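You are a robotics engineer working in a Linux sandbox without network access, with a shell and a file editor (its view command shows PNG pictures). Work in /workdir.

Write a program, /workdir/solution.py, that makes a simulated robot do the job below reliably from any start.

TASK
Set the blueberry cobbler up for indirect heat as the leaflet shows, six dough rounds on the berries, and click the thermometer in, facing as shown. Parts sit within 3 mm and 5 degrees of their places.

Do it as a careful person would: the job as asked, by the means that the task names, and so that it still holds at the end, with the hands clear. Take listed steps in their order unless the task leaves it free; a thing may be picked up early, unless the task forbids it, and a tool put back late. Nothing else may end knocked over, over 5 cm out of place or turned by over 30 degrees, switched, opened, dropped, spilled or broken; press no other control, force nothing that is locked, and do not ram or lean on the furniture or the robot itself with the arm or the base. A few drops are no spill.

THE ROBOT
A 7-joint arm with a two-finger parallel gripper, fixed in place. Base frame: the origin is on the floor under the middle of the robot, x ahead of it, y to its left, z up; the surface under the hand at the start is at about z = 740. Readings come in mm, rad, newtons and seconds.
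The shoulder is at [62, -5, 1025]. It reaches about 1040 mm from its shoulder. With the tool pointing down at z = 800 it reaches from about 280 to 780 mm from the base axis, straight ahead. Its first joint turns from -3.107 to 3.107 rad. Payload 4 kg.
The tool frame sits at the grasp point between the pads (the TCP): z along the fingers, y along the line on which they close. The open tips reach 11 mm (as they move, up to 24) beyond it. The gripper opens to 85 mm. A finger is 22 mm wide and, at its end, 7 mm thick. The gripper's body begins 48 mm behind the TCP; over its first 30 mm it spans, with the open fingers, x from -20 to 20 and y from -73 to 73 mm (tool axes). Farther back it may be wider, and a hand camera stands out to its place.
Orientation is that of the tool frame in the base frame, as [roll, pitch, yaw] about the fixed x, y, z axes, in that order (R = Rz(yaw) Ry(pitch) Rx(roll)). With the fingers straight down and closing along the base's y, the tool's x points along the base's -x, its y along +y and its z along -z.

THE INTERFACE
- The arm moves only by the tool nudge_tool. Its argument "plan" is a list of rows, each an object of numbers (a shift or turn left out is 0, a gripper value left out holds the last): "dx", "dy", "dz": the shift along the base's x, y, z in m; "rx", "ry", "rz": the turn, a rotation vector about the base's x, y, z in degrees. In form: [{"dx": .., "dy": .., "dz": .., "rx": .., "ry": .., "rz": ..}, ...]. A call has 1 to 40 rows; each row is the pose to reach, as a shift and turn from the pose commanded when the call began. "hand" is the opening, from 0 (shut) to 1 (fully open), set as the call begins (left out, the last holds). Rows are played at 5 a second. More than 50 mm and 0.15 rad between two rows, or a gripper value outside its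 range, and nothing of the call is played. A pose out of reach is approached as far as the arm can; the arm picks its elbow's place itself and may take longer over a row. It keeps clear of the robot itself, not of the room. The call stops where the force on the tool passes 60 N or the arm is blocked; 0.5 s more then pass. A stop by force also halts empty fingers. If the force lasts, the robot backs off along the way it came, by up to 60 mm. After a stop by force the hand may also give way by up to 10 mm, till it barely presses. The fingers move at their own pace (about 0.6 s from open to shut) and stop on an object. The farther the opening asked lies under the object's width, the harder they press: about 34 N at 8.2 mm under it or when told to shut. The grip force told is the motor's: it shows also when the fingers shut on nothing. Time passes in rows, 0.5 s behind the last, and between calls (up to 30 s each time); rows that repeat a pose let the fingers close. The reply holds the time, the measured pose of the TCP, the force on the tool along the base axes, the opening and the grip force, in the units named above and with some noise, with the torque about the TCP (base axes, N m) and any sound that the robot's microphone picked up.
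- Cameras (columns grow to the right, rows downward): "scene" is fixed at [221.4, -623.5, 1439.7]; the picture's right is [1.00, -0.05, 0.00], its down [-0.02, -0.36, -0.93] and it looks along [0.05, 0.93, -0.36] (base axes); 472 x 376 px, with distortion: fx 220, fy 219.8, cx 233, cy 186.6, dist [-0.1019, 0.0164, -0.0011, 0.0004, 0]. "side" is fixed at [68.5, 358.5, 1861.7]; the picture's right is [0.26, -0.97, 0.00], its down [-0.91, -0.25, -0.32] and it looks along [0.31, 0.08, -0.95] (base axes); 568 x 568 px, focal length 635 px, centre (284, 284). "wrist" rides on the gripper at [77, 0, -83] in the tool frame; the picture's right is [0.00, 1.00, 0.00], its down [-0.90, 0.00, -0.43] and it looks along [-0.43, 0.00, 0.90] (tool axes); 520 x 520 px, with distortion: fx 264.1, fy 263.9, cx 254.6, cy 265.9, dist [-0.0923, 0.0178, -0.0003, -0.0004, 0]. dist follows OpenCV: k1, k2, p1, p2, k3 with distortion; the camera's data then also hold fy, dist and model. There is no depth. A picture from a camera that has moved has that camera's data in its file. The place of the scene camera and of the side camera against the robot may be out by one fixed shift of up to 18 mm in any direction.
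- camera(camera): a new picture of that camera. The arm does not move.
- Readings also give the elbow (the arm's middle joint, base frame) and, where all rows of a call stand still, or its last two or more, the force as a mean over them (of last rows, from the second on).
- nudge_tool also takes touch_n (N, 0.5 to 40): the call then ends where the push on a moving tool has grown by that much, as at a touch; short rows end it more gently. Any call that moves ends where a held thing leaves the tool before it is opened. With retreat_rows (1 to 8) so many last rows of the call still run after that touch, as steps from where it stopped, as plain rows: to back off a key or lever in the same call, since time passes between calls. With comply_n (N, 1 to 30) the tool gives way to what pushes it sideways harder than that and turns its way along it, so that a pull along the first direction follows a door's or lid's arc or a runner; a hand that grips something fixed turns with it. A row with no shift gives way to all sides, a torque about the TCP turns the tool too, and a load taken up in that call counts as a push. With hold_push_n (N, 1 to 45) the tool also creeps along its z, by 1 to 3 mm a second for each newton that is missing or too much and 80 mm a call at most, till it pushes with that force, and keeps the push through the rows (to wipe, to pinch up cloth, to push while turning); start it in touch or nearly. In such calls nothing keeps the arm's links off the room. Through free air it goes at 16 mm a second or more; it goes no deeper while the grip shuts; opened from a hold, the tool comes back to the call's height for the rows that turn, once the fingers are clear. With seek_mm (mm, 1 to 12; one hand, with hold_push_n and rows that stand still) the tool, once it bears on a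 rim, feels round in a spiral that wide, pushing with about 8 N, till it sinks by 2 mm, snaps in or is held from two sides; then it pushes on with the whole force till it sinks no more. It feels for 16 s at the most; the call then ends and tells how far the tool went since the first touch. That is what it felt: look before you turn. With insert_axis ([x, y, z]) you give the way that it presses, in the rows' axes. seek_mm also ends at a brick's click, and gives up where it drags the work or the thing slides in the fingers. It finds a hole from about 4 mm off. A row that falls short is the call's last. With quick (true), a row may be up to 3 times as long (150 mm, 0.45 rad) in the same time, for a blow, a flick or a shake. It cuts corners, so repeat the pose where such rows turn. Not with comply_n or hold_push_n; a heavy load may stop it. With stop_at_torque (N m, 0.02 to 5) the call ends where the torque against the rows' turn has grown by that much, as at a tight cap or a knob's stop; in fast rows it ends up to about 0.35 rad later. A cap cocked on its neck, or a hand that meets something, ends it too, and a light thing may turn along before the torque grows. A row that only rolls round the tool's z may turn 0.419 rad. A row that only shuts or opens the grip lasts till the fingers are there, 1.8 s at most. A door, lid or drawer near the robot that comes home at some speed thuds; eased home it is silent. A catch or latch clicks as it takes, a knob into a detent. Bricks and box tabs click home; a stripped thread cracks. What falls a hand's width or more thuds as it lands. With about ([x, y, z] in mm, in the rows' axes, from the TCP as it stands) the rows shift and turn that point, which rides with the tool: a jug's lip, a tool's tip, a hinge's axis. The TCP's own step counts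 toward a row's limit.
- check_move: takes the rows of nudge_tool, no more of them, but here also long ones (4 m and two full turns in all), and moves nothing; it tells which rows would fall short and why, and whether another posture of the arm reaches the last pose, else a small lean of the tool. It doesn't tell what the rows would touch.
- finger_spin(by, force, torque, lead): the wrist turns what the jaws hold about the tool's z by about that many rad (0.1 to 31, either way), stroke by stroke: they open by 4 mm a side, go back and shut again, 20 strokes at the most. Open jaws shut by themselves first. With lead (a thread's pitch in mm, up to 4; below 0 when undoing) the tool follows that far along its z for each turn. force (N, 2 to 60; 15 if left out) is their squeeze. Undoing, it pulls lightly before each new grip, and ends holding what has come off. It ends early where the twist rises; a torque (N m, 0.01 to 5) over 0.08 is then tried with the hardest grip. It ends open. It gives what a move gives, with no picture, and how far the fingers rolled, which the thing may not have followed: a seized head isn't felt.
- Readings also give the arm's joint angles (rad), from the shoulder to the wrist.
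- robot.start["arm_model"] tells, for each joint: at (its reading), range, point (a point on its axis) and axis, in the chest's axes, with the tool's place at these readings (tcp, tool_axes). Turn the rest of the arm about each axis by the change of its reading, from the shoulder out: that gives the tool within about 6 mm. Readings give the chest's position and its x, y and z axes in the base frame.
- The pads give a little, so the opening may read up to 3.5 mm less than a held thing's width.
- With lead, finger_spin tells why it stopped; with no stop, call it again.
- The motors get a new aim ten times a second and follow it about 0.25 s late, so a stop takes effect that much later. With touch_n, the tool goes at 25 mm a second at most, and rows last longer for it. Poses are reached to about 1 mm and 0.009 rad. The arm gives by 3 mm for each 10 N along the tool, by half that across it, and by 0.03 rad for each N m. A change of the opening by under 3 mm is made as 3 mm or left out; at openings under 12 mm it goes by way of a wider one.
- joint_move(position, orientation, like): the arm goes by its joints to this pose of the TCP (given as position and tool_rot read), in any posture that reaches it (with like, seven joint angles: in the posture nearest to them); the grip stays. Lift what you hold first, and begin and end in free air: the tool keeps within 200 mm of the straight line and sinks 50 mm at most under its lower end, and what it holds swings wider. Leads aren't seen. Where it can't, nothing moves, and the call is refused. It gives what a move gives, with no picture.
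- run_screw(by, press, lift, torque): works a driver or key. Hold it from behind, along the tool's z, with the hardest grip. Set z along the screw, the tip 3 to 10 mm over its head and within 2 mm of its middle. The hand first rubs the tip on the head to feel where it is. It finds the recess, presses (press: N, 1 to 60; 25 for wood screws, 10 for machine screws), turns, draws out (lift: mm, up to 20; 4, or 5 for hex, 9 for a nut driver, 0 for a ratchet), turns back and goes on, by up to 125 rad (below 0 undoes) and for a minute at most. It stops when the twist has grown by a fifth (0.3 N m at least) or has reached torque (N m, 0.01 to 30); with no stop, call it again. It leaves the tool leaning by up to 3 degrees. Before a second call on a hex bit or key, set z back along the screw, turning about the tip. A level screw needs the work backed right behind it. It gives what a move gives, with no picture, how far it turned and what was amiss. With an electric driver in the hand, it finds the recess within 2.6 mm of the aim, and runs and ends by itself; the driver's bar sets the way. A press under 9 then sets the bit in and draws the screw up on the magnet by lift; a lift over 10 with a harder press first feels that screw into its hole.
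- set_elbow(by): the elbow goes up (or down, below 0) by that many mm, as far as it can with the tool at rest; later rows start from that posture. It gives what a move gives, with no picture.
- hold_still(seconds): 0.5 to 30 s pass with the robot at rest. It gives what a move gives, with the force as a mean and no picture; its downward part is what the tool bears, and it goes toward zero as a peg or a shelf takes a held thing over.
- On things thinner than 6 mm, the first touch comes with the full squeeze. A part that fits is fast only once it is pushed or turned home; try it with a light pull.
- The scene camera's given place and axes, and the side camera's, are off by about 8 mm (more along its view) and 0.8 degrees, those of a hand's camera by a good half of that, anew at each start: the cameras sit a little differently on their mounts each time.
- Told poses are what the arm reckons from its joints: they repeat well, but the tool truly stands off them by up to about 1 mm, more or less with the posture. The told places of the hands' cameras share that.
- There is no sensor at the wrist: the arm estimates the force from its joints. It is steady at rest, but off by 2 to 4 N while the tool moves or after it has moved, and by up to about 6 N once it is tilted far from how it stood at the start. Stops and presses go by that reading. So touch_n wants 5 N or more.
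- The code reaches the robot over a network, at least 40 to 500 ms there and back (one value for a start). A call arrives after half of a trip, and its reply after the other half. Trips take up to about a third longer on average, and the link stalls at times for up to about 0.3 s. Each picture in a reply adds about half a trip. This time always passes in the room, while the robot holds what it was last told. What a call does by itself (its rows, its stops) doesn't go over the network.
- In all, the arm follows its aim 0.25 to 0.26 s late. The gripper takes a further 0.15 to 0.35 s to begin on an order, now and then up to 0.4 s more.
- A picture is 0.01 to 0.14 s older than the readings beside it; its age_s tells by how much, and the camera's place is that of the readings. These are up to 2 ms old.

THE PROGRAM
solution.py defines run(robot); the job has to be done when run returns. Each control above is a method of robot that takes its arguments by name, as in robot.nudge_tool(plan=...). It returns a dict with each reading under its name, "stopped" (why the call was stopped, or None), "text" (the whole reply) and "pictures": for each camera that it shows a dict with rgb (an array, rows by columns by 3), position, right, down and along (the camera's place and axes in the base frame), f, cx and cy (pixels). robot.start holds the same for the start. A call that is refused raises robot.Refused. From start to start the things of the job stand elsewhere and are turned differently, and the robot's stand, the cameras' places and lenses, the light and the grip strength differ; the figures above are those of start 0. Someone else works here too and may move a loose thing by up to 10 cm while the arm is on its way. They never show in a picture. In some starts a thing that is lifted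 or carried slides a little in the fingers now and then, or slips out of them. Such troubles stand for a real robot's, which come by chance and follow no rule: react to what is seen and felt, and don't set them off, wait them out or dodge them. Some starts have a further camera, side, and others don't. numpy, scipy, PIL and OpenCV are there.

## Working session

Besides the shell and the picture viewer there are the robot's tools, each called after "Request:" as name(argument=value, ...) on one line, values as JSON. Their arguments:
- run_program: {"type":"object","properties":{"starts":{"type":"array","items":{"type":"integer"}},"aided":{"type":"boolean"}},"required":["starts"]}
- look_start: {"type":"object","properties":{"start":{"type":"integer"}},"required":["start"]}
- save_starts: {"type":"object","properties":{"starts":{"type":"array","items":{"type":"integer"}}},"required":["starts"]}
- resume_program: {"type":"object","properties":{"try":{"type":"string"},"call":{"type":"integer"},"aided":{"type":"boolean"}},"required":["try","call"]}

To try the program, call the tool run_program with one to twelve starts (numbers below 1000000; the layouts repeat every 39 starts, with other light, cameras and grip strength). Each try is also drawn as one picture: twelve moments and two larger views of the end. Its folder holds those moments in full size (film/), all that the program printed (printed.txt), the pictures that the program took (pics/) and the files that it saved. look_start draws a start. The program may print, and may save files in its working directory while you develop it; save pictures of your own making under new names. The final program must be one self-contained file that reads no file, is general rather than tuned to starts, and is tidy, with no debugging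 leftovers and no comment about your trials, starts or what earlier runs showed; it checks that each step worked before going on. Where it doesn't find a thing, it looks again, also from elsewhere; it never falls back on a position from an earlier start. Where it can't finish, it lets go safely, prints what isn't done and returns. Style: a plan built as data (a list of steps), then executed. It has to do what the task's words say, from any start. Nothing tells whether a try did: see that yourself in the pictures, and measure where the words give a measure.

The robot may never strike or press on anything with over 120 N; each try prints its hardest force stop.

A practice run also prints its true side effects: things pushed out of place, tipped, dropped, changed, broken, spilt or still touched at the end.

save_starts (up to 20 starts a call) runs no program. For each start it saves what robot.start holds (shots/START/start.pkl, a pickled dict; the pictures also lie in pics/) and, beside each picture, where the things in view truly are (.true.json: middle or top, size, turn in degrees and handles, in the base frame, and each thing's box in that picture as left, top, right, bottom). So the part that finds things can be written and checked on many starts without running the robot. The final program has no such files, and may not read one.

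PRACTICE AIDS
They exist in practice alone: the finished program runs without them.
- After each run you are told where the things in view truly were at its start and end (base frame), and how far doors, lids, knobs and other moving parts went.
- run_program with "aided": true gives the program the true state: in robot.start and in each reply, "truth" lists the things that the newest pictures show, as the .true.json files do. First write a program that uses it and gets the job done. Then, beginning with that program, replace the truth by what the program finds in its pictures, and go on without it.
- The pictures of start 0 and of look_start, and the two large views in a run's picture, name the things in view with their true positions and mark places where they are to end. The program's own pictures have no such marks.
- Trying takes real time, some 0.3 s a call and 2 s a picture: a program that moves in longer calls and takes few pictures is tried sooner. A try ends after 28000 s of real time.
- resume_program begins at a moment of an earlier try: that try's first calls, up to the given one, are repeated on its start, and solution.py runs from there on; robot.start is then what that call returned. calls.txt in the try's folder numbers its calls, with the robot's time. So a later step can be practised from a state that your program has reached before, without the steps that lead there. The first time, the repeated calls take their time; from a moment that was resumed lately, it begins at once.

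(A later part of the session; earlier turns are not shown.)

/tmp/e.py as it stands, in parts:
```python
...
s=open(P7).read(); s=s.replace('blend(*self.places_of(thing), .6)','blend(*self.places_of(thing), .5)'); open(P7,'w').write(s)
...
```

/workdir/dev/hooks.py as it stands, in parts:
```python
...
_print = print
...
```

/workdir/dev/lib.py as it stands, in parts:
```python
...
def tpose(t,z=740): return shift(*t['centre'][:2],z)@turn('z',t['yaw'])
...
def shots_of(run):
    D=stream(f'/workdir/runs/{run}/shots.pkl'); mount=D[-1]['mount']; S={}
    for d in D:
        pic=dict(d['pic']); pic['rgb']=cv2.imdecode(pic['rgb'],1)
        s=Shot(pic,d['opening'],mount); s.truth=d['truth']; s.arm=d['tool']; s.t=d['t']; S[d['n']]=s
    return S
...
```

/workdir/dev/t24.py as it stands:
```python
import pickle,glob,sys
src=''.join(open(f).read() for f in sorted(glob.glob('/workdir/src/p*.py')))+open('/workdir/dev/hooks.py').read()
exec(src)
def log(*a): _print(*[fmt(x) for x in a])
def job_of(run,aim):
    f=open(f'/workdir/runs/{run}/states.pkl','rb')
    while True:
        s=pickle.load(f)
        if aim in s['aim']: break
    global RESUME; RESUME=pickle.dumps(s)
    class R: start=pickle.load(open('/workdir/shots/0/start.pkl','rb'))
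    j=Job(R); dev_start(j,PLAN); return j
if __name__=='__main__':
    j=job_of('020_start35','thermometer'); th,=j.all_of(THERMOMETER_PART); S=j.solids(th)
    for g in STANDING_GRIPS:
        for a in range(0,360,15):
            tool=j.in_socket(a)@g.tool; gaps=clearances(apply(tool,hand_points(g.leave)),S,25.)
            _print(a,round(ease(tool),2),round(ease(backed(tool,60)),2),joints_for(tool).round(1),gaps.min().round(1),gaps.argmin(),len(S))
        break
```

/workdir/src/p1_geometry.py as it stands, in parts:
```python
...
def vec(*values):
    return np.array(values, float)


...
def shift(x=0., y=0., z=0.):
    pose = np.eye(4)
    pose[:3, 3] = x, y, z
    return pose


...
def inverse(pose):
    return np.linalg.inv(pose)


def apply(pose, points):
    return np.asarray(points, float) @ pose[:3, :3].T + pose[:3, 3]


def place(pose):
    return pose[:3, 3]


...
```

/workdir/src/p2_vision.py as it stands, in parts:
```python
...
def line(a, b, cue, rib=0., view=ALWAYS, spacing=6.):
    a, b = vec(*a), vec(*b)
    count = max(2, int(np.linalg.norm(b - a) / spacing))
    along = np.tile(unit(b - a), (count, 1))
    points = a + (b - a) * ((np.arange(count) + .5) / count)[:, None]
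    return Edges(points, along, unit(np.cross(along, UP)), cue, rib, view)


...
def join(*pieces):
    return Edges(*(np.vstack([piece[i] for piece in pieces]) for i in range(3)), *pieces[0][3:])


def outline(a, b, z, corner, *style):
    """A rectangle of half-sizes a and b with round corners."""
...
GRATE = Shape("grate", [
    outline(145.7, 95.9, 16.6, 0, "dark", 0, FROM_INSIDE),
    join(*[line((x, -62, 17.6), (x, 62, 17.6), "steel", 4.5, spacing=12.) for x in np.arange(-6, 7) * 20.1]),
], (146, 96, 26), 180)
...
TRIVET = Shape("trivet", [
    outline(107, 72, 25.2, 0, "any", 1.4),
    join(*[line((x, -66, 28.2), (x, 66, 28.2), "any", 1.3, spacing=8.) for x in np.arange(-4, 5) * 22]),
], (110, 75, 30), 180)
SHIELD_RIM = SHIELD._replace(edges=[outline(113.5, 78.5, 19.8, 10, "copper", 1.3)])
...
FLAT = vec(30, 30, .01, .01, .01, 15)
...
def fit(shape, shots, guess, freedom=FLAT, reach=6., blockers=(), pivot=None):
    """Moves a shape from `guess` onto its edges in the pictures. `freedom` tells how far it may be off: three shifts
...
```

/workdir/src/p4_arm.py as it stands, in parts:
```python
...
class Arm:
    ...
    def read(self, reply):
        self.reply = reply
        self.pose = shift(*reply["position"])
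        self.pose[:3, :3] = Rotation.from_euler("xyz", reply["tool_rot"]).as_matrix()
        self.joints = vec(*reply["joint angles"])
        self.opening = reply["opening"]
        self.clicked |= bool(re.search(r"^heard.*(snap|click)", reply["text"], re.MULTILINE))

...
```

Request:
run_program(starts=[57,64,39,42,53,54,55,56], aided=true)

```text
start 57: the program ran to its end; ended at 780 s after 314 calls; force stops 0; side effects: none; picture: runs/044_start57/film.png
truly, at the start (base frame, mm): iron baking grate middle [540.0, 480.0, 757.0], turned -88.0 degrees; heat shield middle [528.0, 781.0, 750.0], turned -176.0 degrees; wire trivet middle [561.0, 186.0, 755.0], turned 180.0 degrees; blueberry dish middle [348.0, 174.0, 766.0], turned -85.0 degrees; dough round middle [271.0, 595.0, 756.0], turned -93.0 degrees; dough round middle [274.0, 460.0, 757.0], turned -145.0 degrees; dough round middle [274.0, 364.0, 750.0], turned -62.0 degrees; dough round middle [347.0, 837.0, 750.0], turned 62.0 degrees; dough round middle [392.0, 583.0, 758.0], turned -58.0 degrees; dough round middle [391.0, 418.0, 758.0], turned -70.0 degrees; grate thermometer middle [350.0, 675.0, 748.0], turned 66.0 degrees; floured board middle [343.0, 505.0, 744.0], turned -90.0 degrees; wooden block middle [325.0, 735.0, 751.0], turned -90.0 degrees
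truly, at the end (base frame, mm): iron baking grate middle [540.0, 480.0, 757.0], turned -88.0 degrees; heat shield middle [541.0, 494.0, 767.0], turned 92.0 degrees; wire trivet middle [540.0, 494.0, 776.0], turned 92.0 degrees; blueberry dish middle [540.0, 494.0, 817.0], turned 92.0 degrees; dough round middle [512.0, 492.0, 835.0], turned -118.0 degrees; dough round middle [510.0, 549.0, 835.0], turned 155.0 degrees; dough round middle [515.0, 437.0, 835.0], turned -75.0 degrees; dough round middle [569.0, 495.0, 835.0], turned 3.0 degrees; dough round middle [570.0, 439.0, 835.0], turned -64.0 degrees; dough round middle [567.0, 552.0, 835.0], turned -76.0 degrees; grate thermometer middle [466.0, 347.0, 798.0], turned -87.0 degrees; floured board middle [343.0, 505.0, 744.0], turned -90.0 degrees; leaflet middle [800.0, 499.0, 873.0], turned -91.0 degrees; wooden block middle [325.0, 735.0, 751.0], turned -90.0 degrees
Trouble with the front left dough round: the dough round isn't in the fingers.
Done.

start 64: the program ran to its end; ended at 670 s after 350 calls; force stops 0; side effects: none; picture: runs/044_start64/film.png
truly, at the start (base frame, mm): iron baking grate middle [535.0, -430.0, 757.0], turned -180.0 degrees; heat shield middle [818.0, -470.0, 750.0], turned 4.0 degrees; wire trivet middle [191.0, -533.0, 755.0], turned -118.0 degrees; blueberry dish middle [216.0, -254.0, 766.0], turned 176.0 degrees; dough round middle [717.0, -249.0, 750.0], turned 5.0 degrees; dough round middle [544.0, -185.0, 758.0], turned 68.0 degrees; dough round middle [414.0, -200.0, 750.0], turned -144.0 degrees; dough round middle [732.0, -337.0, 750.0], turned -22.0 degrees; dough round middle [555.0, -280.0, 758.0], turned -88.0 degrees; dough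 round middle [422.0, -285.0, 754.0], turned -27.0 degrees; grate thermometer middle [738.0, -155.0, 747.0], turned -22.0 degrees; floured board middle [555.0, -243.0, 744.0], turned -180.0 degrees; leaflet middle [556.0, -678.0, 873.0], turned 178.0 degrees
truly, at the end (base frame, mm): iron baking grate middle [535.0, -430.0, 757.0], turned 180.0 degrees; heat shield middle [550.0, -431.0, 767.0], turned 0.0 degrees; wire trivet middle [549.0, -431.0, 776.0], turned -180.0 degrees; blueberry dish middle [548.0, -430.0, 817.0], turned 0.0 degrees; dough round middle [492.0, -458.0, 835.0], turned -24.0 degrees; dough round middle [548.0, -402.0, 835.0], turned 8.0 degrees; dough round middle [605.0, -401.0, 835.0], turned -144.0 degrees; dough round middle [549.0, -458.0, 835.0], turned -74.0 degrees; dough round middle [494.0, -402.0, 835.0], turned -57.0 degrees; dough round middle [605.0, -458.0, 835.0], turned -110.0 degrees; grate thermometer middle [404.0, -352.0, 798.0], turned -180.0 degrees; floured board middle [555.0, -243.0, 744.0], turned -180.0 degrees; leaflet middle [556.0, -678.0, 873.0], turned 178.0 degrees; wooden block middle [785.0, -225.0, 751.0], turned -180.0 degrees
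Trouble with the back left dough round: the dough round isn't in the fingers.
Done.

start 39: the program ran to its end; ended at 535 s after 292 calls; force stops 0; side effects: none; picture: runs/044_start39/film.png
truly, at the start (base frame, mm): iron baking grate middle [545.0, 508.0, 757.0], turned -91.0 degrees; heat shield middle [521.0, 812.0, 750.0], turned 176.0 degrees; wire trivet middle [638.0, 142.0, 755.0], turned -156.0 degrees; blueberry dish middle [369.0, 182.0, 766.0], turned -77.0 degrees; dough round middle [288.0, 606.0, 758.0], turned 1.0 degrees; dough round middle [308.0, 491.0, 758.0], turned -68.0 degrees; dough round middle [307.0, 415.0, 758.0], turned -45.0 degrees; dough round middle [388.0, 617.0, 755.0], turned 38.0 degrees; dough round middle [382.0, 491.0, 758.0], turned 1.0 degrees; dough round middle [381.0, 415.0, 758.0], turned 24.0 degrees; grate thermometer middle [289.0, 696.0, 748.0], turned -92.0 degrees; gas valve middle [535.0, -100.0, 764.0], turned -56.0 degrees; gas valve middle [465.0, -100.0, 764.0], turned -73.0 degrees; gas valve middle [395.0, -100.0, 764.0], turned -90.0 degrees; sealing washer middle [523.0, -185.0, 762.0], turned -90.0 degrees
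truly, at the end (base frame, mm): iron baking grate middle [545.0, 508.0, 757.0], turned -91.0 degrees; heat shield middle [546.0, 522.0, 767.0], turned 89.0 degrees; wire trivet middle [545.0, 523.0, 776.0], turned -91.0 degrees; blueberry dish middle [545.0, 522.0, 817.0], turned 89.0 degrees; dough round middle [518.0, 522.0, 835.0], turned -53.0 degrees; dough round middle [574.0, 521.0, 835.0], turned -107.0 degrees; dough round middle [572.0, 465.0, 835.0], turned -105.0 degrees; dough round middle [517.0, 580.0, 835.0], turned 63.0 degrees; dough round middle [516.0, 467.0, 835.0], turned -1.0 degrees; dough round middle [575.0, 578.0, 835.0], turned 76.0 degrees; grate thermometer middle [465.0, 379.0, 798.0], turned -91.0 degrees; floured board middle [345.0, 491.0, 744.0], turned -91.0 degrees; leaflet middle [772.0, 498.0, 873.0], turned -93.0 degrees; wooden block middle [326.0, 736.0, 751.0], turned -90.0 degrees
Done.

start 42: the program ran to its end; ended at 758 s after 345 calls; force stops 0; side effects: none; picture: runs/044_start42/film.png
truly, at the start (base frame, mm): iron baking grate middle [452.0, -446.0, 757.0], turned 177.0 degrees; heat shield middle [763.0, -410.0, 750.0], turned -86.0 degrees; wire trivet middle [146.0, -566.0, 755.0], turned -121.0 degrees; blueberry dish middle [204.0, -243.0, 766.0], turned 174.0 degrees; dough round middle [588.0, -182.0, 756.0], turned -6.0 degrees; dough round middle [481.0, -210.0, 758.0], turned -160.0 degrees; dough round middle [389.0, -185.0, 758.0], turned -49.0 degrees; dough round middle [598.0, -281.0, 757.0], turned 90.0 degrees; dough round middle [468.0, -293.0, 758.0], turned 88.0 degrees; dough round middle [401.0, -280.0, 758.0], turned -68.0 degrees; grate thermometer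 middle [841.0, -329.0, 767.0], turned 105.0 degrees
truly, at the end (base frame, mm): iron baking grate middle [452.0, -446.0, 757.0], turned 177.0 degrees; heat shield middle [465.0, -446.0, 767.0], turned -3.0 degrees; wire trivet middle [466.0, -446.0, 776.0], turned 177.0 degrees; blueberry dish middle [465.0, -447.0, 817.0], turned -3.0 degrees; dough round middle [468.0, -419.0, 835.0], turned -27.0 degrees; dough round middle [464.0, -475.0, 835.0], turned 145.0 degrees; dough round middle [411.0, -415.0, 835.0], turned -67.0 degrees; dough round middle [523.0, -422.0, 835.0], turned 74.0 degrees; dough round middle [408.0, -472.0, 835.0], turned 69.0 degrees; dough round middle [520.0, -478.0, 835.0], turned 10.0 degrees; grate thermometer middle [325.0, -362.0, 798.0], turned 177.0 degrees; floured board middle [479.0, -247.0, 744.0], turned 177.0 degrees; leaflet middle [503.0, -680.0, 873.0], turned 179.0 degrees; wooden block middle [735.0, -225.0, 751.0], turned -180.0 degrees
Done.

start 53: the program ran to its end; ended at 793 s after 425 calls; force stops 0; side effects: none; picture: runs/044_start53/film.png
truly, at the start (base frame, mm): iron baking grate middle [357.0, -444.0, 757.0], turned 177.0 degrees; heat shield middle [692.0, -422.0, 750.0], turned -73.0 degrees; wire trivet middle [19.0, -502.0, 755.0], turned -71.0 degrees; blueberry dish middle [85.0, -257.0, 766.0], turned 179.0 degrees; dough round middle [517.0, -166.0, 755.0], turned 103.0 degrees; dough round middle [378.0, -184.0, 758.0], turned -75.0 degrees; dough round middle [310.0, -188.0, 758.0], turned 91.0 degrees; dough round middle [525.0, -258.0, 757.0], turned -102.0 degrees; dough round middle [405.0, -280.0, 758.0], turned -88.0 degrees; dough round middle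 [278.0, -264.0, 755.0], turned 63.0 degrees; grate thermometer middle [773.0, -206.0, 748.0], turned -56.0 degrees; gas valve middle [-200.0, -365.0, 764.0], turned -163.0 degrees; gas valve middle [-200.0, -435.0, 764.0], turned -146.0 degrees; gas valve middle [-200.0, -295.0, 764.0], turned 180.0 degrees
truly, at the end (base frame, mm): iron baking grate middle [357.0, -444.0, 757.0], turned 177.0 degrees; heat shield middle [371.0, -445.0, 767.0], turned -3.0 degrees; wire trivet middle [371.0, -444.0, 776.0], turned -3.0 degrees; blueberry dish middle [373.0, -445.0, 817.0], turned 177.0 degrees; dough round middle [374.0, -417.0, 835.0], turned 29.0 degrees; dough round middle [426.0, -475.0, 835.0], turned 177.0 degrees; dough round middle [314.0, -469.0, 835.0], turned 96.0 degrees; dough round middle [431.0, -421.0, 835.0], turned -134.0 degrees; dough round middle [317.0, -414.0, 835.0], turned -53.0 degrees; dough round middle [370.0, -472.0, 835.0], turned 7.0 degrees; grate thermometer middle [231.0, -359.0, 798.0], turned 177.0 degrees; floured board middle [405.0, -243.0, 744.0], turned 180.0 degrees; leaflet middle [370.0, -708.0, 873.0], turned -176.0 degrees; wooden block middle [692.0, -227.0, 751.0], turned -173.0 degrees
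Trouble with the trivet in the shield: the trivet doesn't come to sit in its place.
Done.

start 54: the program ran to its end; ended at 631 s after 315 calls; force stops 0; side effects: none; picture: runs/044_start54/film.png
truly, at the start (base frame, mm): iron baking grate middle [452.0, -446.0, 757.0], turned -178.0 degrees; heat shield middle [723.0, -450.0, 750.0], turned -95.0 degrees; wire trivet middle [43.0, -476.0, 755.0], turned -18.0 degrees; blueberry dish middle [130.0, -229.0, 766.0], turned 179.0 degrees; dough round middle [514.0, -202.0, 758.0], turned -178.0 degrees; dough round middle [408.0, -192.0, 758.0], turned -56.0 degrees; dough round middle [306.0, -181.0, 754.0], turned 155.0 degrees; dough round middle [517.0, -287.0, 758.0], turned -178.0 degrees; dough round middle [440.0, -279.0, 758.0], turned -86.0 degrees; dough round middle [321.0, -281.0, 757.0], turned -49.0 degrees; grate thermometer middle [608.0, -242.0, 748.0], turned 155.0 degrees; floured board middle [439.0, -242.0, 744.0], turned -178.0 degrees; wooden block middle [685.0, -225.0, 751.0], turned -180.0 degrees; leaflet middle [495.0, -688.0, 873.0], turned 180.0 degrees
truly, at the end (base frame, mm): iron baking grate middle [452.0, -446.0, 757.0], turned -178.0 degrees; heat shield middle [467.0, -445.0, 767.0], turned -178.0 degrees; wire trivet middle [467.0, -445.0, 776.0], turned 2.0 degrees; blueberry dish middle [467.0, -446.0, 817.0], turned 2.0 degrees; dough round middle [468.0, -472.0, 835.0], turned 133.0 degrees; dough round middle [409.0, -421.0, 835.0], turned -76.0 degrees; dough round middle [466.0, -417.0, 835.0], turned 114.0 degrees; dough round middle [524.0, -472.0, 835.0], turned 170.0 degrees; dough round middle [411.0, -476.0, 835.0],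 turned -99.0 degrees; dough round middle [522.0, -416.0, 835.0], turned -68.0 degrees; grate thermometer middle [319.0, -373.0, 798.0], turned -177.0 degrees; floured board middle [440.0, -242.0, 744.0], turned -178.0 degrees; leaflet middle [495.0, -688.0, 873.0], turned 180.0 degrees; wooden block middle [685.0, -225.0, 751.0], turned -180.0 degrees
Done.

start 55: the program ran to its end; ended at 822 s after 430 calls; force stops 0; side effects: none; picture: runs/044_start55/film.png
truly, at the start (base frame, mm): iron baking grate middle [709.0, -54.0, 757.0], turned -135.0 degrees; heat shield middle [933.0, 139.0, 750.0], turned -136.0 degrees; wire trivet middle [488.0, -369.0, 755.0], turned -95.0 degrees; blueberry dish middle [368.0, -149.0, 766.0], turned -126.0 degrees; dough round middle [647.0, 287.0, 750.0], turned -62.0 degrees; dough round middle [572.0, 149.0, 758.0], turned 51.0 degrees; dough round middle [526.0, 77.0, 758.0], turned -91.0 degrees; dough round middle [707.0, 179.0, 755.0], turned -134.0 degrees; dough round middle [632.0, 76.0, 758.0], turned -45.0 degrees; dough round middle [548.0, -16.0, 756.0], turned -125.0 degrees; grate thermometer middle [844.0, 355.0, 748.0], turned -126.0 degrees; floured board middle [607.0, 103.0, 744.0], turned -137.0 degrees; wooden block middle [750.0, 290.0, 751.0], turned -135.0 degrees
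truly, at the end (base frame, mm): iron baking grate middle [709.0, -54.0, 757.0], turned -135.0 degrees; heat shield middle [720.0, -43.0, 767.0], turned -135.0 degrees; wire trivet middle [720.0, -43.0, 776.0], turned -136.0 degrees; blueberry dish middle [719.0, -45.0, 817.0], turned 45.0 degrees; dough round middle [739.0, -64.0, 835.0], turned -123.0 degrees; dough round middle [739.0, 14.0, 835.0], turned 35.0 degrees; dough round middle [660.0, -63.0, 835.0], turned -61.0 degrees; dough round middle [699.0, -24.0, 835.0], turned 176.0 degrees; dough round middle [778.0, -25.0, 835.0], turned -55.0 degrees; dough round middle [698.0, -104.0, 835.0], turned -108.0 degrees; grate thermometer middle [562.0, -90.0, 798.0], turned -136.0 degrees; floured board middle [607.0, 103.0, 744.0], turned -137.0 degrees; leaflet middle [934.0, -194.0, 873.0], turned -138.0 degrees; wooden block middle [750.0, 290.0, 751.0], turned -135.0 degrees
Done.

start 56: the program ran to its end; ended at 664 s after 336 calls; force stops 0; side effects: none; picture: runs/044_start56/film.png
truly, at the start (base frame, mm): iron baking grate middle [452.0, -440.0, 757.0], turned 176.0 degrees; heat shield middle [726.0, -448.0, 750.0], turned 77.0 degrees; wire trivet middle [70.0, -608.0, 755.0], turned -161.0 degrees; blueberry dish middle [138.0, -270.0, 766.0], turned -174.0 degrees; dough round middle [528.0, -215.0, 758.0], turned 177.0 degrees; dough round middle [433.0, -188.0, 758.0], turned -85.0 degrees; dough round middle [341.0, -180.0, 758.0], turned -100.0 degrees; dough round middle [524.0, -289.0, 758.0], turned -114.0 degrees; dough round middle [414.0, -275.0, 758.0], turned -100.0 degrees; dough round middle [340.0, -291.0, 758.0], turned 16.0 degrees; grate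 thermometer middle [590.0, -191.0, 752.0], turned -77.0 degrees; floured board middle [450.0, -247.0, 744.0], turned 177.0 degrees; leaflet middle [483.0, -699.0, 873.0], turned 179.0 degrees
truly, at the end (base frame, mm): iron baking grate middle [452.0, -440.0, 757.0], turned 176.0 degrees; heat shield middle [466.0, -441.0, 767.0], turned -4.0 degrees; wire trivet middle [466.0, -441.0, 776.0], turned 177.0 degrees; blueberry dish middle [466.0, -440.0, 817.0], turned -4.0 degrees; dough round middle [409.0, -465.0, 835.0], turned 128.0 degrees; dough round middle [524.0, -416.0, 835.0], turned -104.0 degrees; dough round middle [469.0, -414.0, 835.0], turned -171.0 degrees; dough round middle [464.0, -469.0, 835.0], turned -155.0 degrees; dough round middle [413.0, -410.0, 835.0], turned -110.0 degrees; dough round middle [522.0, -472.0, 835.0], turned 19.0 degrees; grate thermometer middle [327.0, -353.0, 798.0], turned 176.0 degrees; floured board middle [450.0, -247.0, 744.0], turned 177.0 degrees; wooden block middle [685.0, -225.0, 751.0], turned -180.0 degrees; leaflet middle [483.0, -699.0, 873.0], turned 179.0 degrees
Done.
```

```bash
cd /workdir && grep -h "beneath" runs/044_*/log.txt | cut -c1-190; echo; grep -n "sits trivet\|sits heat\|grip trivet\|lowered\|hold\|shut\|near tr" runs/044_start53/log.txt | sed -n 1,52p | cut -c1-170; python3 dev/t70.py 044
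```

```text
  #20 beneath heat shield 0.82 [-0.  -1.1] miss 0.98 err [-1.4 -0.2  0.7] yaw 0.1 truetilt 0 before err [-0.3 -0.3  0.7] yaw 0.2 truetilt 0
  #26 beneath heat shield 0.67 [-0.   0.1] miss 0.82 err [-1.4 -0.2  0.7] yaw 0.0 truetilt 0 before err [-1.4 -0.2  0.7] yaw 0.1 truetilt 0
  #32 beneath trivet 0.93 [ 0.2 -0.1] miss 1.35 err [-0.8 -0.7  0.5] yaw -0.4 truetilt 0 before err [-0.7 -0.5  0.5] yaw -0.4 truetilt 0
  #25 beneath heat shield 0.83 [-0.2 -1. ] miss 1.73 err [0.6 0.4 0.1] yaw 0.1 truetilt 0 before err [ 0.4 -0.5  0.1] yaw 0.1 truetilt 0
  #31 beneath heat shield 0.84 [ 0.2 -0. ] miss 1.58 err [0.3 0.4 0.1] yaw 0.2 truetilt 0 before err [0.6 0.4 0.1] yaw 0.1 truetilt 0
  #37 beneath heat shield 0.86 [-0.3 -0.2] miss 1.65 err [0.7 0.6 0.1] yaw 0.1 truetilt 0 before err [0.3 0.4 0.1] yaw 0.2 truetilt 0
  #43 beneath trivet 0.95 [ 0.8 -0.4] miss 1.49 err [ 0.1 -0.  -0.1] yaw 0.2 truetilt 0 before err [ 0.9 -0.5 -0.1] yaw 0.2 truetilt 0
  #20 beneath heat shield 0.82 [-0.2 -1.7] miss 1.81 err [0.8 1.5 0. ] yaw 0.5 truetilt 0 before err [ 0.4 -0.2  0. ] yaw 0.4 truetilt 0
  #26 beneath heat shield 0.73 [-0.3 -0.7] miss 2.17 err [1.1 2.2 0. ] yaw 0.9 truetilt 0 before err [0.8 1.5 0. ] yaw 0.5 truetilt 0
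  #32 beneath heat shield 0.68 [0.1 0.3] miss 2.14 err [1.  1.9 0. ] yaw -0.7 truetilt 0 before err [1.1 2.2 0. ] yaw -0.1 truetilt 0
  #38 beneath heat shield 0.76 [-0.3  7.3] miss 5.23 err [ 0.8 -5.5  0. ] yaw -0.5 truetilt 0 before err [1.  1.9 0. ] yaw -0.7 truetilt 0
  #49 beneath heat shield 0.81 [-0.4 -1.8] miss 2.15 err [1.3 2.1 0. ] yaw -0.1 truetilt 0 before err [0.8 0.2 0. ] yaw -0.5 truetilt 0
  #55 beneath heat shield 0.80 [-0.1  0.6] miss 1.87 err [1.3 1.5 0. ] yaw -0.3 truetilt 0 before err [1.3 2.1 0. ] yaw -0.1 truetilt 0
  #61 beneath heat shield 0.83 [-0.  -0.4] miss 1.97 err [1.4 1.9 0. ] yaw -0.3 truetilt 0 before err [1.3 1.5 0. ] yaw -0.3 truetilt 0
  #67 beneath trivet 0.75 [ 1.8 -0.3] miss 2.03 err [ 0.1 -0.2 -0.7] yaw -0.8 truetilt 0 before err [ 1.8 -0.6 -0.8] yaw -0.2 truetilt 0
  #20 beneath heat shield 0.75 [ 0.3 -0.6] miss 0.98 err [-0.2  0.6  0.2] yaw 0.0 truetilt 0 before err [ 0.1 -0.   0.2] yaw 0.0 truetilt 0
  #26 beneath heat shield 0.75 [ 0.  -0.4] miss 1.27 err [-0.3  1.   0.2] yaw 0.1 truetilt 0 before err [-0.2  0.6  0.2] yaw 0.0 truetilt 0
  #32 beneath trivet 0.70 [1.9 0.4] miss 2.07 err [-1.2 -0.5 -1.3] yaw 0.0 truetilt 0 before err [ 0.6 -0.1 -1.3] yaw 0.0 truetilt 0
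  #20 beneath heat shield 0.53 [-0.7 -0.1] miss 1.24 err [-0.   0.3  1. ] yaw -0.4 truetilt 0 before err [-0.4 -0.3  1. ] yaw -0.4 truetilt 0
  #33 beneath heat shield 0.74 [-0.1 -1.2] miss 1.84 err [-1.4  0.1  1. ] yaw -0.5 truetilt 0 before err [-0.6 -0.8  1. ] yaw -0.4 truetilt 0
  #39 beneath heat shield 0.73 [ 0.3 -0.6] miss 2.14 err [-2.   0.3  1. ] yaw -1.0 truetilt 0 before err [-1.4  0.1  1. ] yaw -0.5 truetilt 0
  #45 beneath trivet 0.99 [-0.5 -0. ] miss 1.76 err [-0.7 -0.9  0.8] yaw 0.4 truetilt 0 before err [-1.1 -1.2  0.8] yaw 0.4 truetilt 0
  #20 beneath heat shield 0.81 [-0.2 -1. ] miss 1.77 err [0.4 2.6 0.8] yaw 0.0 truetilt 0 before err [0.1 1.6 0.8] yaw 0.1 truetilt 0
  #26 beneath heat shield 0.87 [ 0.1 -0.3] miss 2.12 err [0.3 2.8 0.8] yaw -0.2 truetilt 0 before err [0.4 2.6 0.8] yaw 0.0 truetilt 0
  #32 beneath heat shield 0.66 [0.4 6.9] miss 4.74 err [-1.5 -4.   0.8] yaw -0.3 truetilt 0 before err [-0.7  2.8  0.8] yaw -0.2 truetilt 0
  #43 beneath heat shield 0.73 [ 0.1 -1.3] miss 1.95 err [0.1 2.9 0.8] yaw 0.5 truetilt 0 before err [0.1 1.6 0.8] yaw 0.3 truetilt 0
  #49 beneath trivet 0.98 [ 0.2 -0.4] miss 1.26 err [-0.3  1.7  0.6] yaw -0.3 truetilt 0 before err [-0.1  1.2  0.6] yaw -0.5 truetilt 0
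  #20 beneath heat shield 0.71 [-0.1 -1.6] miss 0.57 err [-2.2 -0.4  0.3] yaw 0.1 truetilt 0 before err [-0.6 -0.5  0.3] yaw -0.1 truetilt 0
  #26 beneath trivet 0.99 [ 0.4 -0.2] miss 0.97 err [-0.3 -0.8  0.1] yaw -0.0 truetilt 0 before err [-0.1 -0.4  0.1] yaw 0.0 truetilt 0
  #20 beneath heat shield 0.77 [-0.1 -0.8] miss 0.68 err [-0.5  1.2 -0.8] yaw -0.1 truetilt 0 before err [-0.6  0.4 -0.8] yaw -0.1 truetilt 0
  #26 beneath heat shield 0.78 [ 0.5 -0.1] miss 0.32 err [-1.   1.3 -0.8] yaw -0.2 truetilt 0 before err [-0.5  1.2 -0.8] yaw -0.1 truetilt 0
  #32 beneath trivet 0.99 [0.1 0.2] miss 0.92 err [-0.5  0.5  0.1] yaw 0.2 truetilt 0 before err [-0.4  0.7  0.1] yaw 0.2 truetilt 0
  #38 beneath trivet 1.00 [-0.  -0.1] miss 0.84 err [-0.4  0.5  0.1] yaw 0.1 truetilt 0 before err [-0.5  0.5  0.1] yaw 0.2 truetilt 0

39:  shut 2.90 31.30 (0.80 -0.70 1.70) [-0.2  0.1  0. ]
40:  #12 hold (0.92 False [ 0.6  0.3 -0.3] [-1.6 -0.1 -0.1]) 3.20 31.40 err [ 0.1 -1.1 -0.7] yaw -0.4 truetilt 1
42:  #13 hold (0.92 False [ 1.1  0.5 -0.2] [-1.7  1.8  0.1]) 3.20 31.70 err [ 2.4 -0.5 -0.1] yaw -0.4 truetilt 2
43:  lowered [-1.8 -0.2  8. ] [-0.5 -0.1 -0.4] 4.70 2.90 30.90
45:  #14 sits heat shield (0 0) 0.98 miss 0.93 [-0.9  0.2] err [ 0.4 -0.2  0. ] yaw 0.4 truetilt 0
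50:  grip trivet lean 0 (0.00 0.12)
52:  #16 near trivet [  18.4 -501.9  739.6] tilt 0.0 err [-0.6  0.1 -0.4] yaw -0.3 truetilt 0
53:  shut 48.00 35.60 (-0.30 -0.70 4.50) [ 0.1 -0.2 -0.2]
54:  #17 hold (0.86 False [ 0.3 -0.6 -0. ] [-0.6 -1.  -0. ]) 48.00 35.40 err [-0.3 -0.9  0.1] yaw -0.5 truetilt 0
56:  #18 hold (0.80 False [-1.  -0.1  0.9] [ 0.  -1.5 -0.5]) 48.00 35.80 err [ 1.   1.1 -0.5] yaw 0.2 truetilt 0
57:  lowered [-0.7 -0.7  1.9] [ 0.1 -0.4 -0.3] 4.40 48.00 36.30
59:  #19 sits trivet (0 0) 0.91 miss 1.95 [ 0.7 -0.5] err [ 1.3  0.3 -0.2] yaw -0.2 truetilt 0
64:  grip trivet lean 0 (0.00 0.07)
66:  #22 near trivet [ 373.3 -445.6  760.2] tilt 2.1 err [ 1.9  0.4 -0.9] yaw -0.2 truetilt 0
67:  shut 48.00 36.10 (-1.20 -1.50 1.30) [-0.1 -0.6  0.8]
68:  #23 hold (0.76 False [-0.3 -0.5  0.9] [ 1.1  0.4 -0.7]) 48.00 35.90 err [ 1.2  0.5 -1.3] yaw 0.0 truetilt 0
70:  #24 hold (0.74 False [-0.4  0.1  0.2] [ 0.8 -0.9 -0.7]) 48.00 35.20 err [ 0.6  0.4 -1.6] yaw 0.2 truetilt 2
71:  lowered [-0.5 -0.4 -0. ] [ 1.5 -0.5 -0.4] 4.30 48.00 36.20
77:  grip trivet lean 0 (0.00 0.07)
79:  #28 near trivet [ 374.2 -444.2  760.8] tilt 0.0 err [ 2.2 -0.2 -0.2] yaw 0.2 truetilt 0
80:  shut 48.00 35.80 (-0.90 -0.40 0.80) [ 0.2  0.1 -0.5]
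81:  #29 hold (0.78 False [-0.6 -0.4  0.4] [-0.4 -0.4 -0.3]) 48.00 36.20 err [ 1.   0.4 -1.1] yaw 0.6 truetilt 0
83:  #30 hold (0.77 False [-0.5 -0.1  0.5] [-0.1 -0.9 -0.2]) 48.00 35.30 err [ 0.6  0.2 -0.3] yaw 0.1 truetilt 0
84:  lowered [ 0.  -0.5 -0. ] [-0.1 -0.1  0.1] 4.10 48.00 36.40
90:  grip trivet lean 0 (0.00 0.07)
92:  #34 near trivet [ 370.6 -443.6  760.8] tilt 0.0 err [-0.4 -0.6 -0.2] yaw -0.3 truetilt 0
93:  shut 48.00 35.90 (0.90 -0.70 2.20) [0.8 0.4 0. ]
94:  #35 hold (0.78 False [-0.9 -0.4  0.2] [-0.1 -0.3 -0.3]) 48.00 35.70 err [ 0.7  0.4 -0.8] yaw 0.2 truetilt 0
96:  #36 hold (0.76 False [-0.7 -0.2  0.7] [-0.  -0.4 -0.3]) 48.00 35.60 err [ 0.5  0.3 -0.5] yaw 0.7 truetilt 1
97:  lowered [-0.  -0.2  0. ] [ 0.5  0.1 -0. ] 3.90 48.00 35.90
103:  grip trivet lean 0 (0.00 0.10)
105:  #40 near trivet [ 374.1 -444.   760.8] tilt 0.0 err [ 2.1  0.  -0.2] yaw -0.4 truetilt 0
106:  shut 48.00 35.90 (0.30 -0.90 1.70) [ 0.  -0.   0.9]
107:  #41 hold (0.79 False [-0.6 -0.4  0.4] [-0.  -0.2 -0.4]) 48.00 35.70 err [ 0.6  0.1 -1. ] yaw -0.1 truetilt 0
109:  #42 hold (0.88 False [ 0.7 -0.7  0.1] [-0.5 -0.4  0.2]) 48.00 35.80 err [ 0.1 -0.6 -0.6] yaw 0.0 truetilt 1
110:  lowered [-0.1 -0.3 -0. ] [ 0.7 -0.3  0.1] 6.10 48.00 36.00
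116:  grip trivet lean 0 (0.00 0.12)
118:  #45 near trivet [  21.7 -501.2  739.6] tilt 0.0 err [-0.3 -0.2 -0.4] yaw -0.3 truetilt 0
119:  shut 48.00 35.60 (0.60 -0.40 2.90) [-0.8 -0.3 -0.8]
120:  #46 hold (0.83 False [ 0.5 -0.8  0.3] [-0.6 -0.9 -0.2]) 48.00 35.80 err [ 0.1 -1.  -0.9] yaw -0.5 truetilt 0
122:  #47 hold (0.77 False [-0.7  0.5 -0.2] [-0.1  0.3 -0.3]) 48.00 36.00 err [-0.5  0.3 -0.3] yaw 0.1 truetilt 0
123:  lowered [0.  0.2 0. ] [ 0.7  0.  -0.2] 5.50 48.00 35.90
125:  #48 sits trivet (0 0) 0.91 miss 1.36 [0.9 0.3] err [ 1.5  0.2 -0.7] yaw -0.1 truetilt 0
130:  grip trivet lean 0 (0.00 0.07)
132:  #51 near trivet [ 373.5 -444.8  760. ] tilt 2.0 err [ 2.   0.2 -1. ] yaw 0.0 truetilt 0
133:  shut 48.00 36.20 (0.70 -1.30 3.40) [ 0.3 -0.   0.7]
134:  #52 hold (0.76 False [-0.1 -0.1  0.3] [ 1.3 -0.8 -0.3]) 48.00 35.60 err [ 0.8  0.8 -1.8] yaw 0.5 truetilt 0
136:  #53 hold (0.73 False [-0.3 -0.2  0.5] [ 1.2 -0.8 -0.3]) 48.00 36.00 err [ 0.2  0.2 -1.3] yaw 0.5 truetilt 2
137:  lowered [-0.7  0.2  2.3] [ 0.6 -1.1 -0.4] 4.20 48.00 35.60
139:  #54 sits trivet (0 0) 0.89 miss 2.47 [0.9 0.1] err [ 1.2 -0.2 -0.2] yaw -0.3 truetilt 0
144:  grip trivet lean 0 (0.00 0.07)
146:  #57 near trivet [ 373.9 -445.3  760.8] tilt 0.0 err [ 1.9 -0.3 -0.2] yaw -0.3 truetilt 0
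044_start39 [-0.   0.8] [-0.   0.8] [-1.  -0.3] [-1.  -0.3] [-1.  -0.3] [ 0.  -0.2] [1.4 1.  0. ]
044_start42 [ 1.  -0.7] [ 1.  -0.7] [ 1.  -0.7] [ 1.  -0.7] [ 0.  -0.7] [1.  0.3] [1.  1.4 1. ]
044_start53 [-0.   0.3] [-0.   0.3] [ 0.  -0.7] [ 0.  -0.7] [ 0.  -0.7] [-2.   0.2] [1.  2.2 0. ]
044_start54 [-1.  -0.5] [-1.  -0.5] [-1.  -0.5] [-1.  -0.5] [-1.  -0.5] [-1.   0.5] [0. 1. 0.]
044_start55 [-1.6  0. ] [-1.6  0. ] [-1.6  0. ] [-1.6  0. ] [-1.6  0. ] [0.6 0.7] [0.  2.2 0. ]
044_start56 [-0.  0.] [-0.  0.] [-0.  0.] [-0.  0.] [-0.  0.] [ 0. -1.] [0. 1. 0.]
044_start57 [0.  1.5] [0.  1.5] [0.  0.5] [0.  0.5] [0.  0.5] [0.  0.5] [1. 0. 0.]
044_start64 [-1.  1.] [-1.  1.] [0. 1.] [0. 1.] [0. 1.] [1. 0.] [1.  1.4 0. ]
[[1.18 1.18 1.02 1.02 0.87 0.99 1.   1.21 0.  ]
 [1.51 1.51 1.32 1.32 1.26 1.4  1.12 2.24 0.3 ]
 [1.56 1.56 1.56 1.56 1.56 2.04 1.41 2.24 1.  ]]
```

```bash
cd /workdir && cat > dev/t73.py <<'EOF'
"""trivet in the shield from the inspect shot: cue variants"""
import sys,re; A=sys.argv[1:]
exec(open('/workdir/dev/lib.py').read()); exec(open('/workdir/dev/t24.py').read().split("if __name__")[0])
R=np.random.default_rng(0); ims=[]
def T(c1,r1,c2,r2): return [outline(107, 72, 25.2, 0, c1, r1), join(*[line((x, -66, 28.2), (x, 66, 28.2), c2, r2, spacing=8.) for x in np.arange(-4, 5) * 22])]
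V={'any':TRIVET.edges,'steel':T('steel',1.6,'steel',1.6),'blue':T('blue',1.8,'blue',1.8),'st/bl':T('steel',1.6,'blue',1.8),'blue1.5':T('blue',1.5,'blue',1.5),'st+bl':T('steel',1.6,'steel',1.6)+T('blue',1.8,'blue',1.8)}
E={k:[] for k in V}; E['shield']=[]; N=[]
for d in sorted(glob.glob('/workdir/runs/'+A[0]+'*')):
    run=d.split('/')[-1]
    try: j=job_of(run,'dish on'); n=int(re.findall(r'#(\d+) sits trivet',open(d+'/log.txt').read())[0]); s=shots_of(run)[n]
    except Exception: continue
    t=[t for t in s.truth if 'trivet' in t['name']]; t2=[t for t in s.truth if 'shield' in t['name']];  t3=[t for t in s.truth if 'baking' in t['name']]
    if not t or not t3 or t[0]['tilt']>1: continue
    P=tpose(t[0],j.table+21.2); G=fit(GRATE._replace(edges=GRATE.edges[:1]),[s],tpose(t3[0],j.table),FLAT,5.); ge=(place(G.pose)-t3[0]['centre'])
    N.append(run)
    for k,e in V.items():
        f=fit(TRIVET._replace(edges=e),[s],P@shift(*R.uniform(-2,2,2)),FLAT,5.)
        E[k].append([*((place(f.pose)-place(P)-ge)@P[:3,:3])[:2],f.support])
    f=fit(SHIELD_RIM,[s],tpose(t2[0],j.table+17.4),FLAT,3.); E['shield'].append([*((place(f.pose)-t2[0]['centre']-ge)@P[:3,:3])[:2],f.support])
np.set_printoptions(precision=2)
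for k,e in E.items():
    e=np.array(e); _print(k,len(e),'rms',np.sqrt((e[:,:2]**2).mean(0)),np.percentile(np.hypot(e[:,0],e[:,1]),[50,80,90,100]),np.percentile(e[:,2],[0,10,50]))
for k in V:
    e=np.array(E[k])-E['st+bl']; _print(k,'vs st+bl',np.percentile(np.hypot(e[:,0],e[:,1]),[50,80,90,100]))
EOF
python3 dev/t73.py '0[34][0-9]'
```

```text
any 50 rms [0.83 0.75] [0.93 1.34 1.4  2.97] [0.75 0.81 0.87]
steel 50 rms [1.21 0.46] [1.11 1.51 1.61 3.48] [0.61 0.78 0.84]
blue 50 rms [1.02 0.39] [1.03 1.36 1.51 1.84] [0.59 0.69 0.75]
st/bl 50 rms [0.85 0.46] [0.93 1.29 1.31 1.54] [0.76 0.81 0.86]
blue1.5 50 rms [1.01 0.46] [1.01 1.38 1.5  1.85] [0.59 0.71 0.77]
st+bl 50 rms [1.03 0.43] [1.07 1.41 1.52 1.81] [0.69 0.76 0.8 ]
shield 50 rms [0.51 0.42] [0.5  0.85 1.1  1.29] [0.83 0.95 0.99]
any vs st+bl [0.22 0.79 1.76 3.08]
steel vs st+bl [0.07 0.1  0.16 4.56]
blue vs st+bl [0.07 0.13 0.17 0.24]
st/bl vs st+bl [0.2  0.26 0.3  0.41]
blue1.5 vs st+bl [0.12 0.16 0.17 0.29]
st+bl vs st+bl [0. 0. 0. 0.]
```

```bash
cd /workdir && cat >> dev/t73.py <<'EOF'
for k,e in E.items(): e=np.array(e); _print(k,'mean',e[:,:2].mean(0),'sd',e[:,:2].std(0))
W=[]
for run in N:
    n=int(re.findall(r'#(\d+) sits trivet',open('/workdir/runs/'+run+'/log.txt').read())[0]); s=shots_of(run)[n]
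    t=[t for t in s.truth if 'trivet' in t['name']][0]; P=tpose(t,761.2)
    P=fit(TRIVET._replace(edges=[outline(107,72,25.2,0,'steel',1.6)]),[s],P,FLAT,3.).pose
    row=[]
    for x,z in [(-107,25.2)]+[(x,28.2) for x in np.arange(-4,5)*22]+[(107,25.2)]:
        f=fit(TRIVET._replace(edges=[line((x,-66,z),(x,66,z),'steel',1.6,spacing=3.)]),[s],P,vec(5,.01,.01,.01,.01,.01),3.)
        row.append(place(inverse(P)@f.pose)[0])
    W.append(row+[np.sign(apply(inverse(P),s.eye)[1])])
W=np.array(W); _print(np.median(W,0),W.std(0)); _print(W[:12])
EOF
python3 dev/t73.py '0[34][0-9]' | tail -22
```

```text
blue1.5 vs st+bl [0.12 0.16 0.17 0.29]
st+bl vs st+bl [0. 0. 0. 0.]
any mean [ 0.18 -0.13] sd [0.81 0.74]
steel mean [ 0.51 -0.21] sd [1.09 0.41]
blue mean [ 0.33 -0.18] sd [0.96 0.35]
st/bl mean [ 0.25 -0.2 ] sd [0.81 0.42]
blue1.5 mean [ 0.34 -0.22] sd [0.95 0.4 ]
st+bl mean [ 0.34 -0.2 ] sd [0.97 0.38]
shield mean [ 0.03 -0.03] sd [0.51 0.42]
[ 0.19 -0.36  0.07  0.09  0.28  0.62  0.66  0.77  0.74  0.85 -0.22  1.  ] [0.33 0.55 0.62 0.52 0.63 0.65 0.62 0.7  0.57 0.66 0.29 0.99]
[[-0.08 -0.74 -0.65 -0.77 -0.74 -0.47 -0.11 -0.15  0.06  0.41  0.02  1.  ]
 [ 0.21 -0.55  0.02  0.23  0.19  0.39  0.58  0.77  0.8   0.58 -0.63 -1.  ]
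 [ 0.08  0.26 -0.06  0.11  0.47  0.63  0.7   0.51  0.92  1.15 -0.11 -1.  ]
 [-0.12  0.12  0.06  0.49  0.55  1.12  1.32  1.49  1.01  1.5   0.08 -1.  ]
 [ 0.26 -0.92  0.11  0.07  0.28  0.59  0.73  0.91  0.43  0.57 -0.81 -1.  ]
 [ 0.21 -0.08  0.12  0.35  0.29  0.88  0.71  0.98  0.47  0.88 -0.84  1.  ]
 [-0.02  0.21  0.14 -0.13  0.33  0.44  0.64  0.49  0.78  1.41  0.03 -1.  ]
 [ 0.13 -1.24 -0.97 -1.14 -1.53 -1.32 -0.69 -1.18 -0.94 -0.54 -0.99 -1.  ]
 [ 0.28 -0.33  0.09 -0.01  0.08  0.24  0.44  0.58  0.14  0.28 -0.92 -1.  ]
 [ 0.14  0.36  0.46  0.21  0.33  0.83  0.68  1.14  1.    0.94 -0.38  1.  ]
 [ 0.36 -1.07 -0.84 -0.53 -0.54 -0.05 -0.22 -0.22 -0.12 -0.3  -0.21  1.  ]
 [ 0.2  -0.23  0.1   0.22  0.33  0.62  0.67  0.6   1.46  1.41 -0.35  1.  ]]
```

```bash
cd /workdir && python3 - <<'EOF'
s=open('dev/t73.py').read()
a=s.index("V={"); b=s.index("E={")
s=s[:a]+"V={'any':TRIVET.edges,'st+bl':T('steel',1.6,'blue',1.8)[:1],'anyframe':TRIVET.edges[:1],'blframe':T('blue',1.8,'blue',1.8)[:1],'st1.9':T('steel',1.9,'blue',1.8)[:1],'st+any':T('steel',1.6,'blue',1.8)[:1]+TRIVET.edges[:1]}\n"+s[b:s.index("W=[]")]
open('dev/t73.py','w').write(s)
EOF
python3 dev/t73.py '0[34][0-9]' | tail -22
```

```text
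any 50 rms [0.83 0.75] [0.93 1.34 1.4  2.97] [0.75 0.81 0.87]
st+bl 50 rms [0.78 0.47] [0.83 1.22 1.28 1.33] [0.96 0.98 0.99]
anyframe 50 rms [0.77 0.71] [0.89 1.2  1.28 3.02] [0.96 0.98 0.99]
blframe 50 rms [0.84 0.39] [0.77 1.1  1.33 1.88] [0.68 0.73 0.77]
st1.9 50 rms [0.8 0.4] [0.91 1.22 1.29 1.38] [0.89 0.94 0.98]
st+any 50 rms [0.76 0.47] [0.83 1.18 1.26 1.33] [0.97 0.98 0.99]
shield 50 rms [0.51 0.42] [0.5  0.85 1.1  1.29] [0.83 0.95 0.99]
any vs st+bl [0.16 0.31 1.45 3.16]
st+bl vs st+bl [0. 0. 0. 0.]
anyframe vs st+bl [0.05 0.09 0.12 3.14]
blframe vs st+bl [0.57 1.   1.23 1.39]
st1.9 vs st+bl [0.1  0.19 0.27 0.64]
st+any vs st+bl [0.03 0.04 0.06 0.07]
any mean [ 0.18 -0.13] sd [0.81 0.74]
st+bl mean [ 0.22 -0.21] sd [0.74 0.42]
anyframe mean [ 0.27 -0.2 ] sd [0.73 0.68]
blframe mean [ 0.18 -0.17] sd [0.82 0.35]
st1.9 mean [ 0.2  -0.13] sd [0.77 0.38]
st+any mean [ 0.21 -0.21] sd [0.73 0.43]
shield mean [ 0.03 -0.03] sd [0.51 0.42]
```

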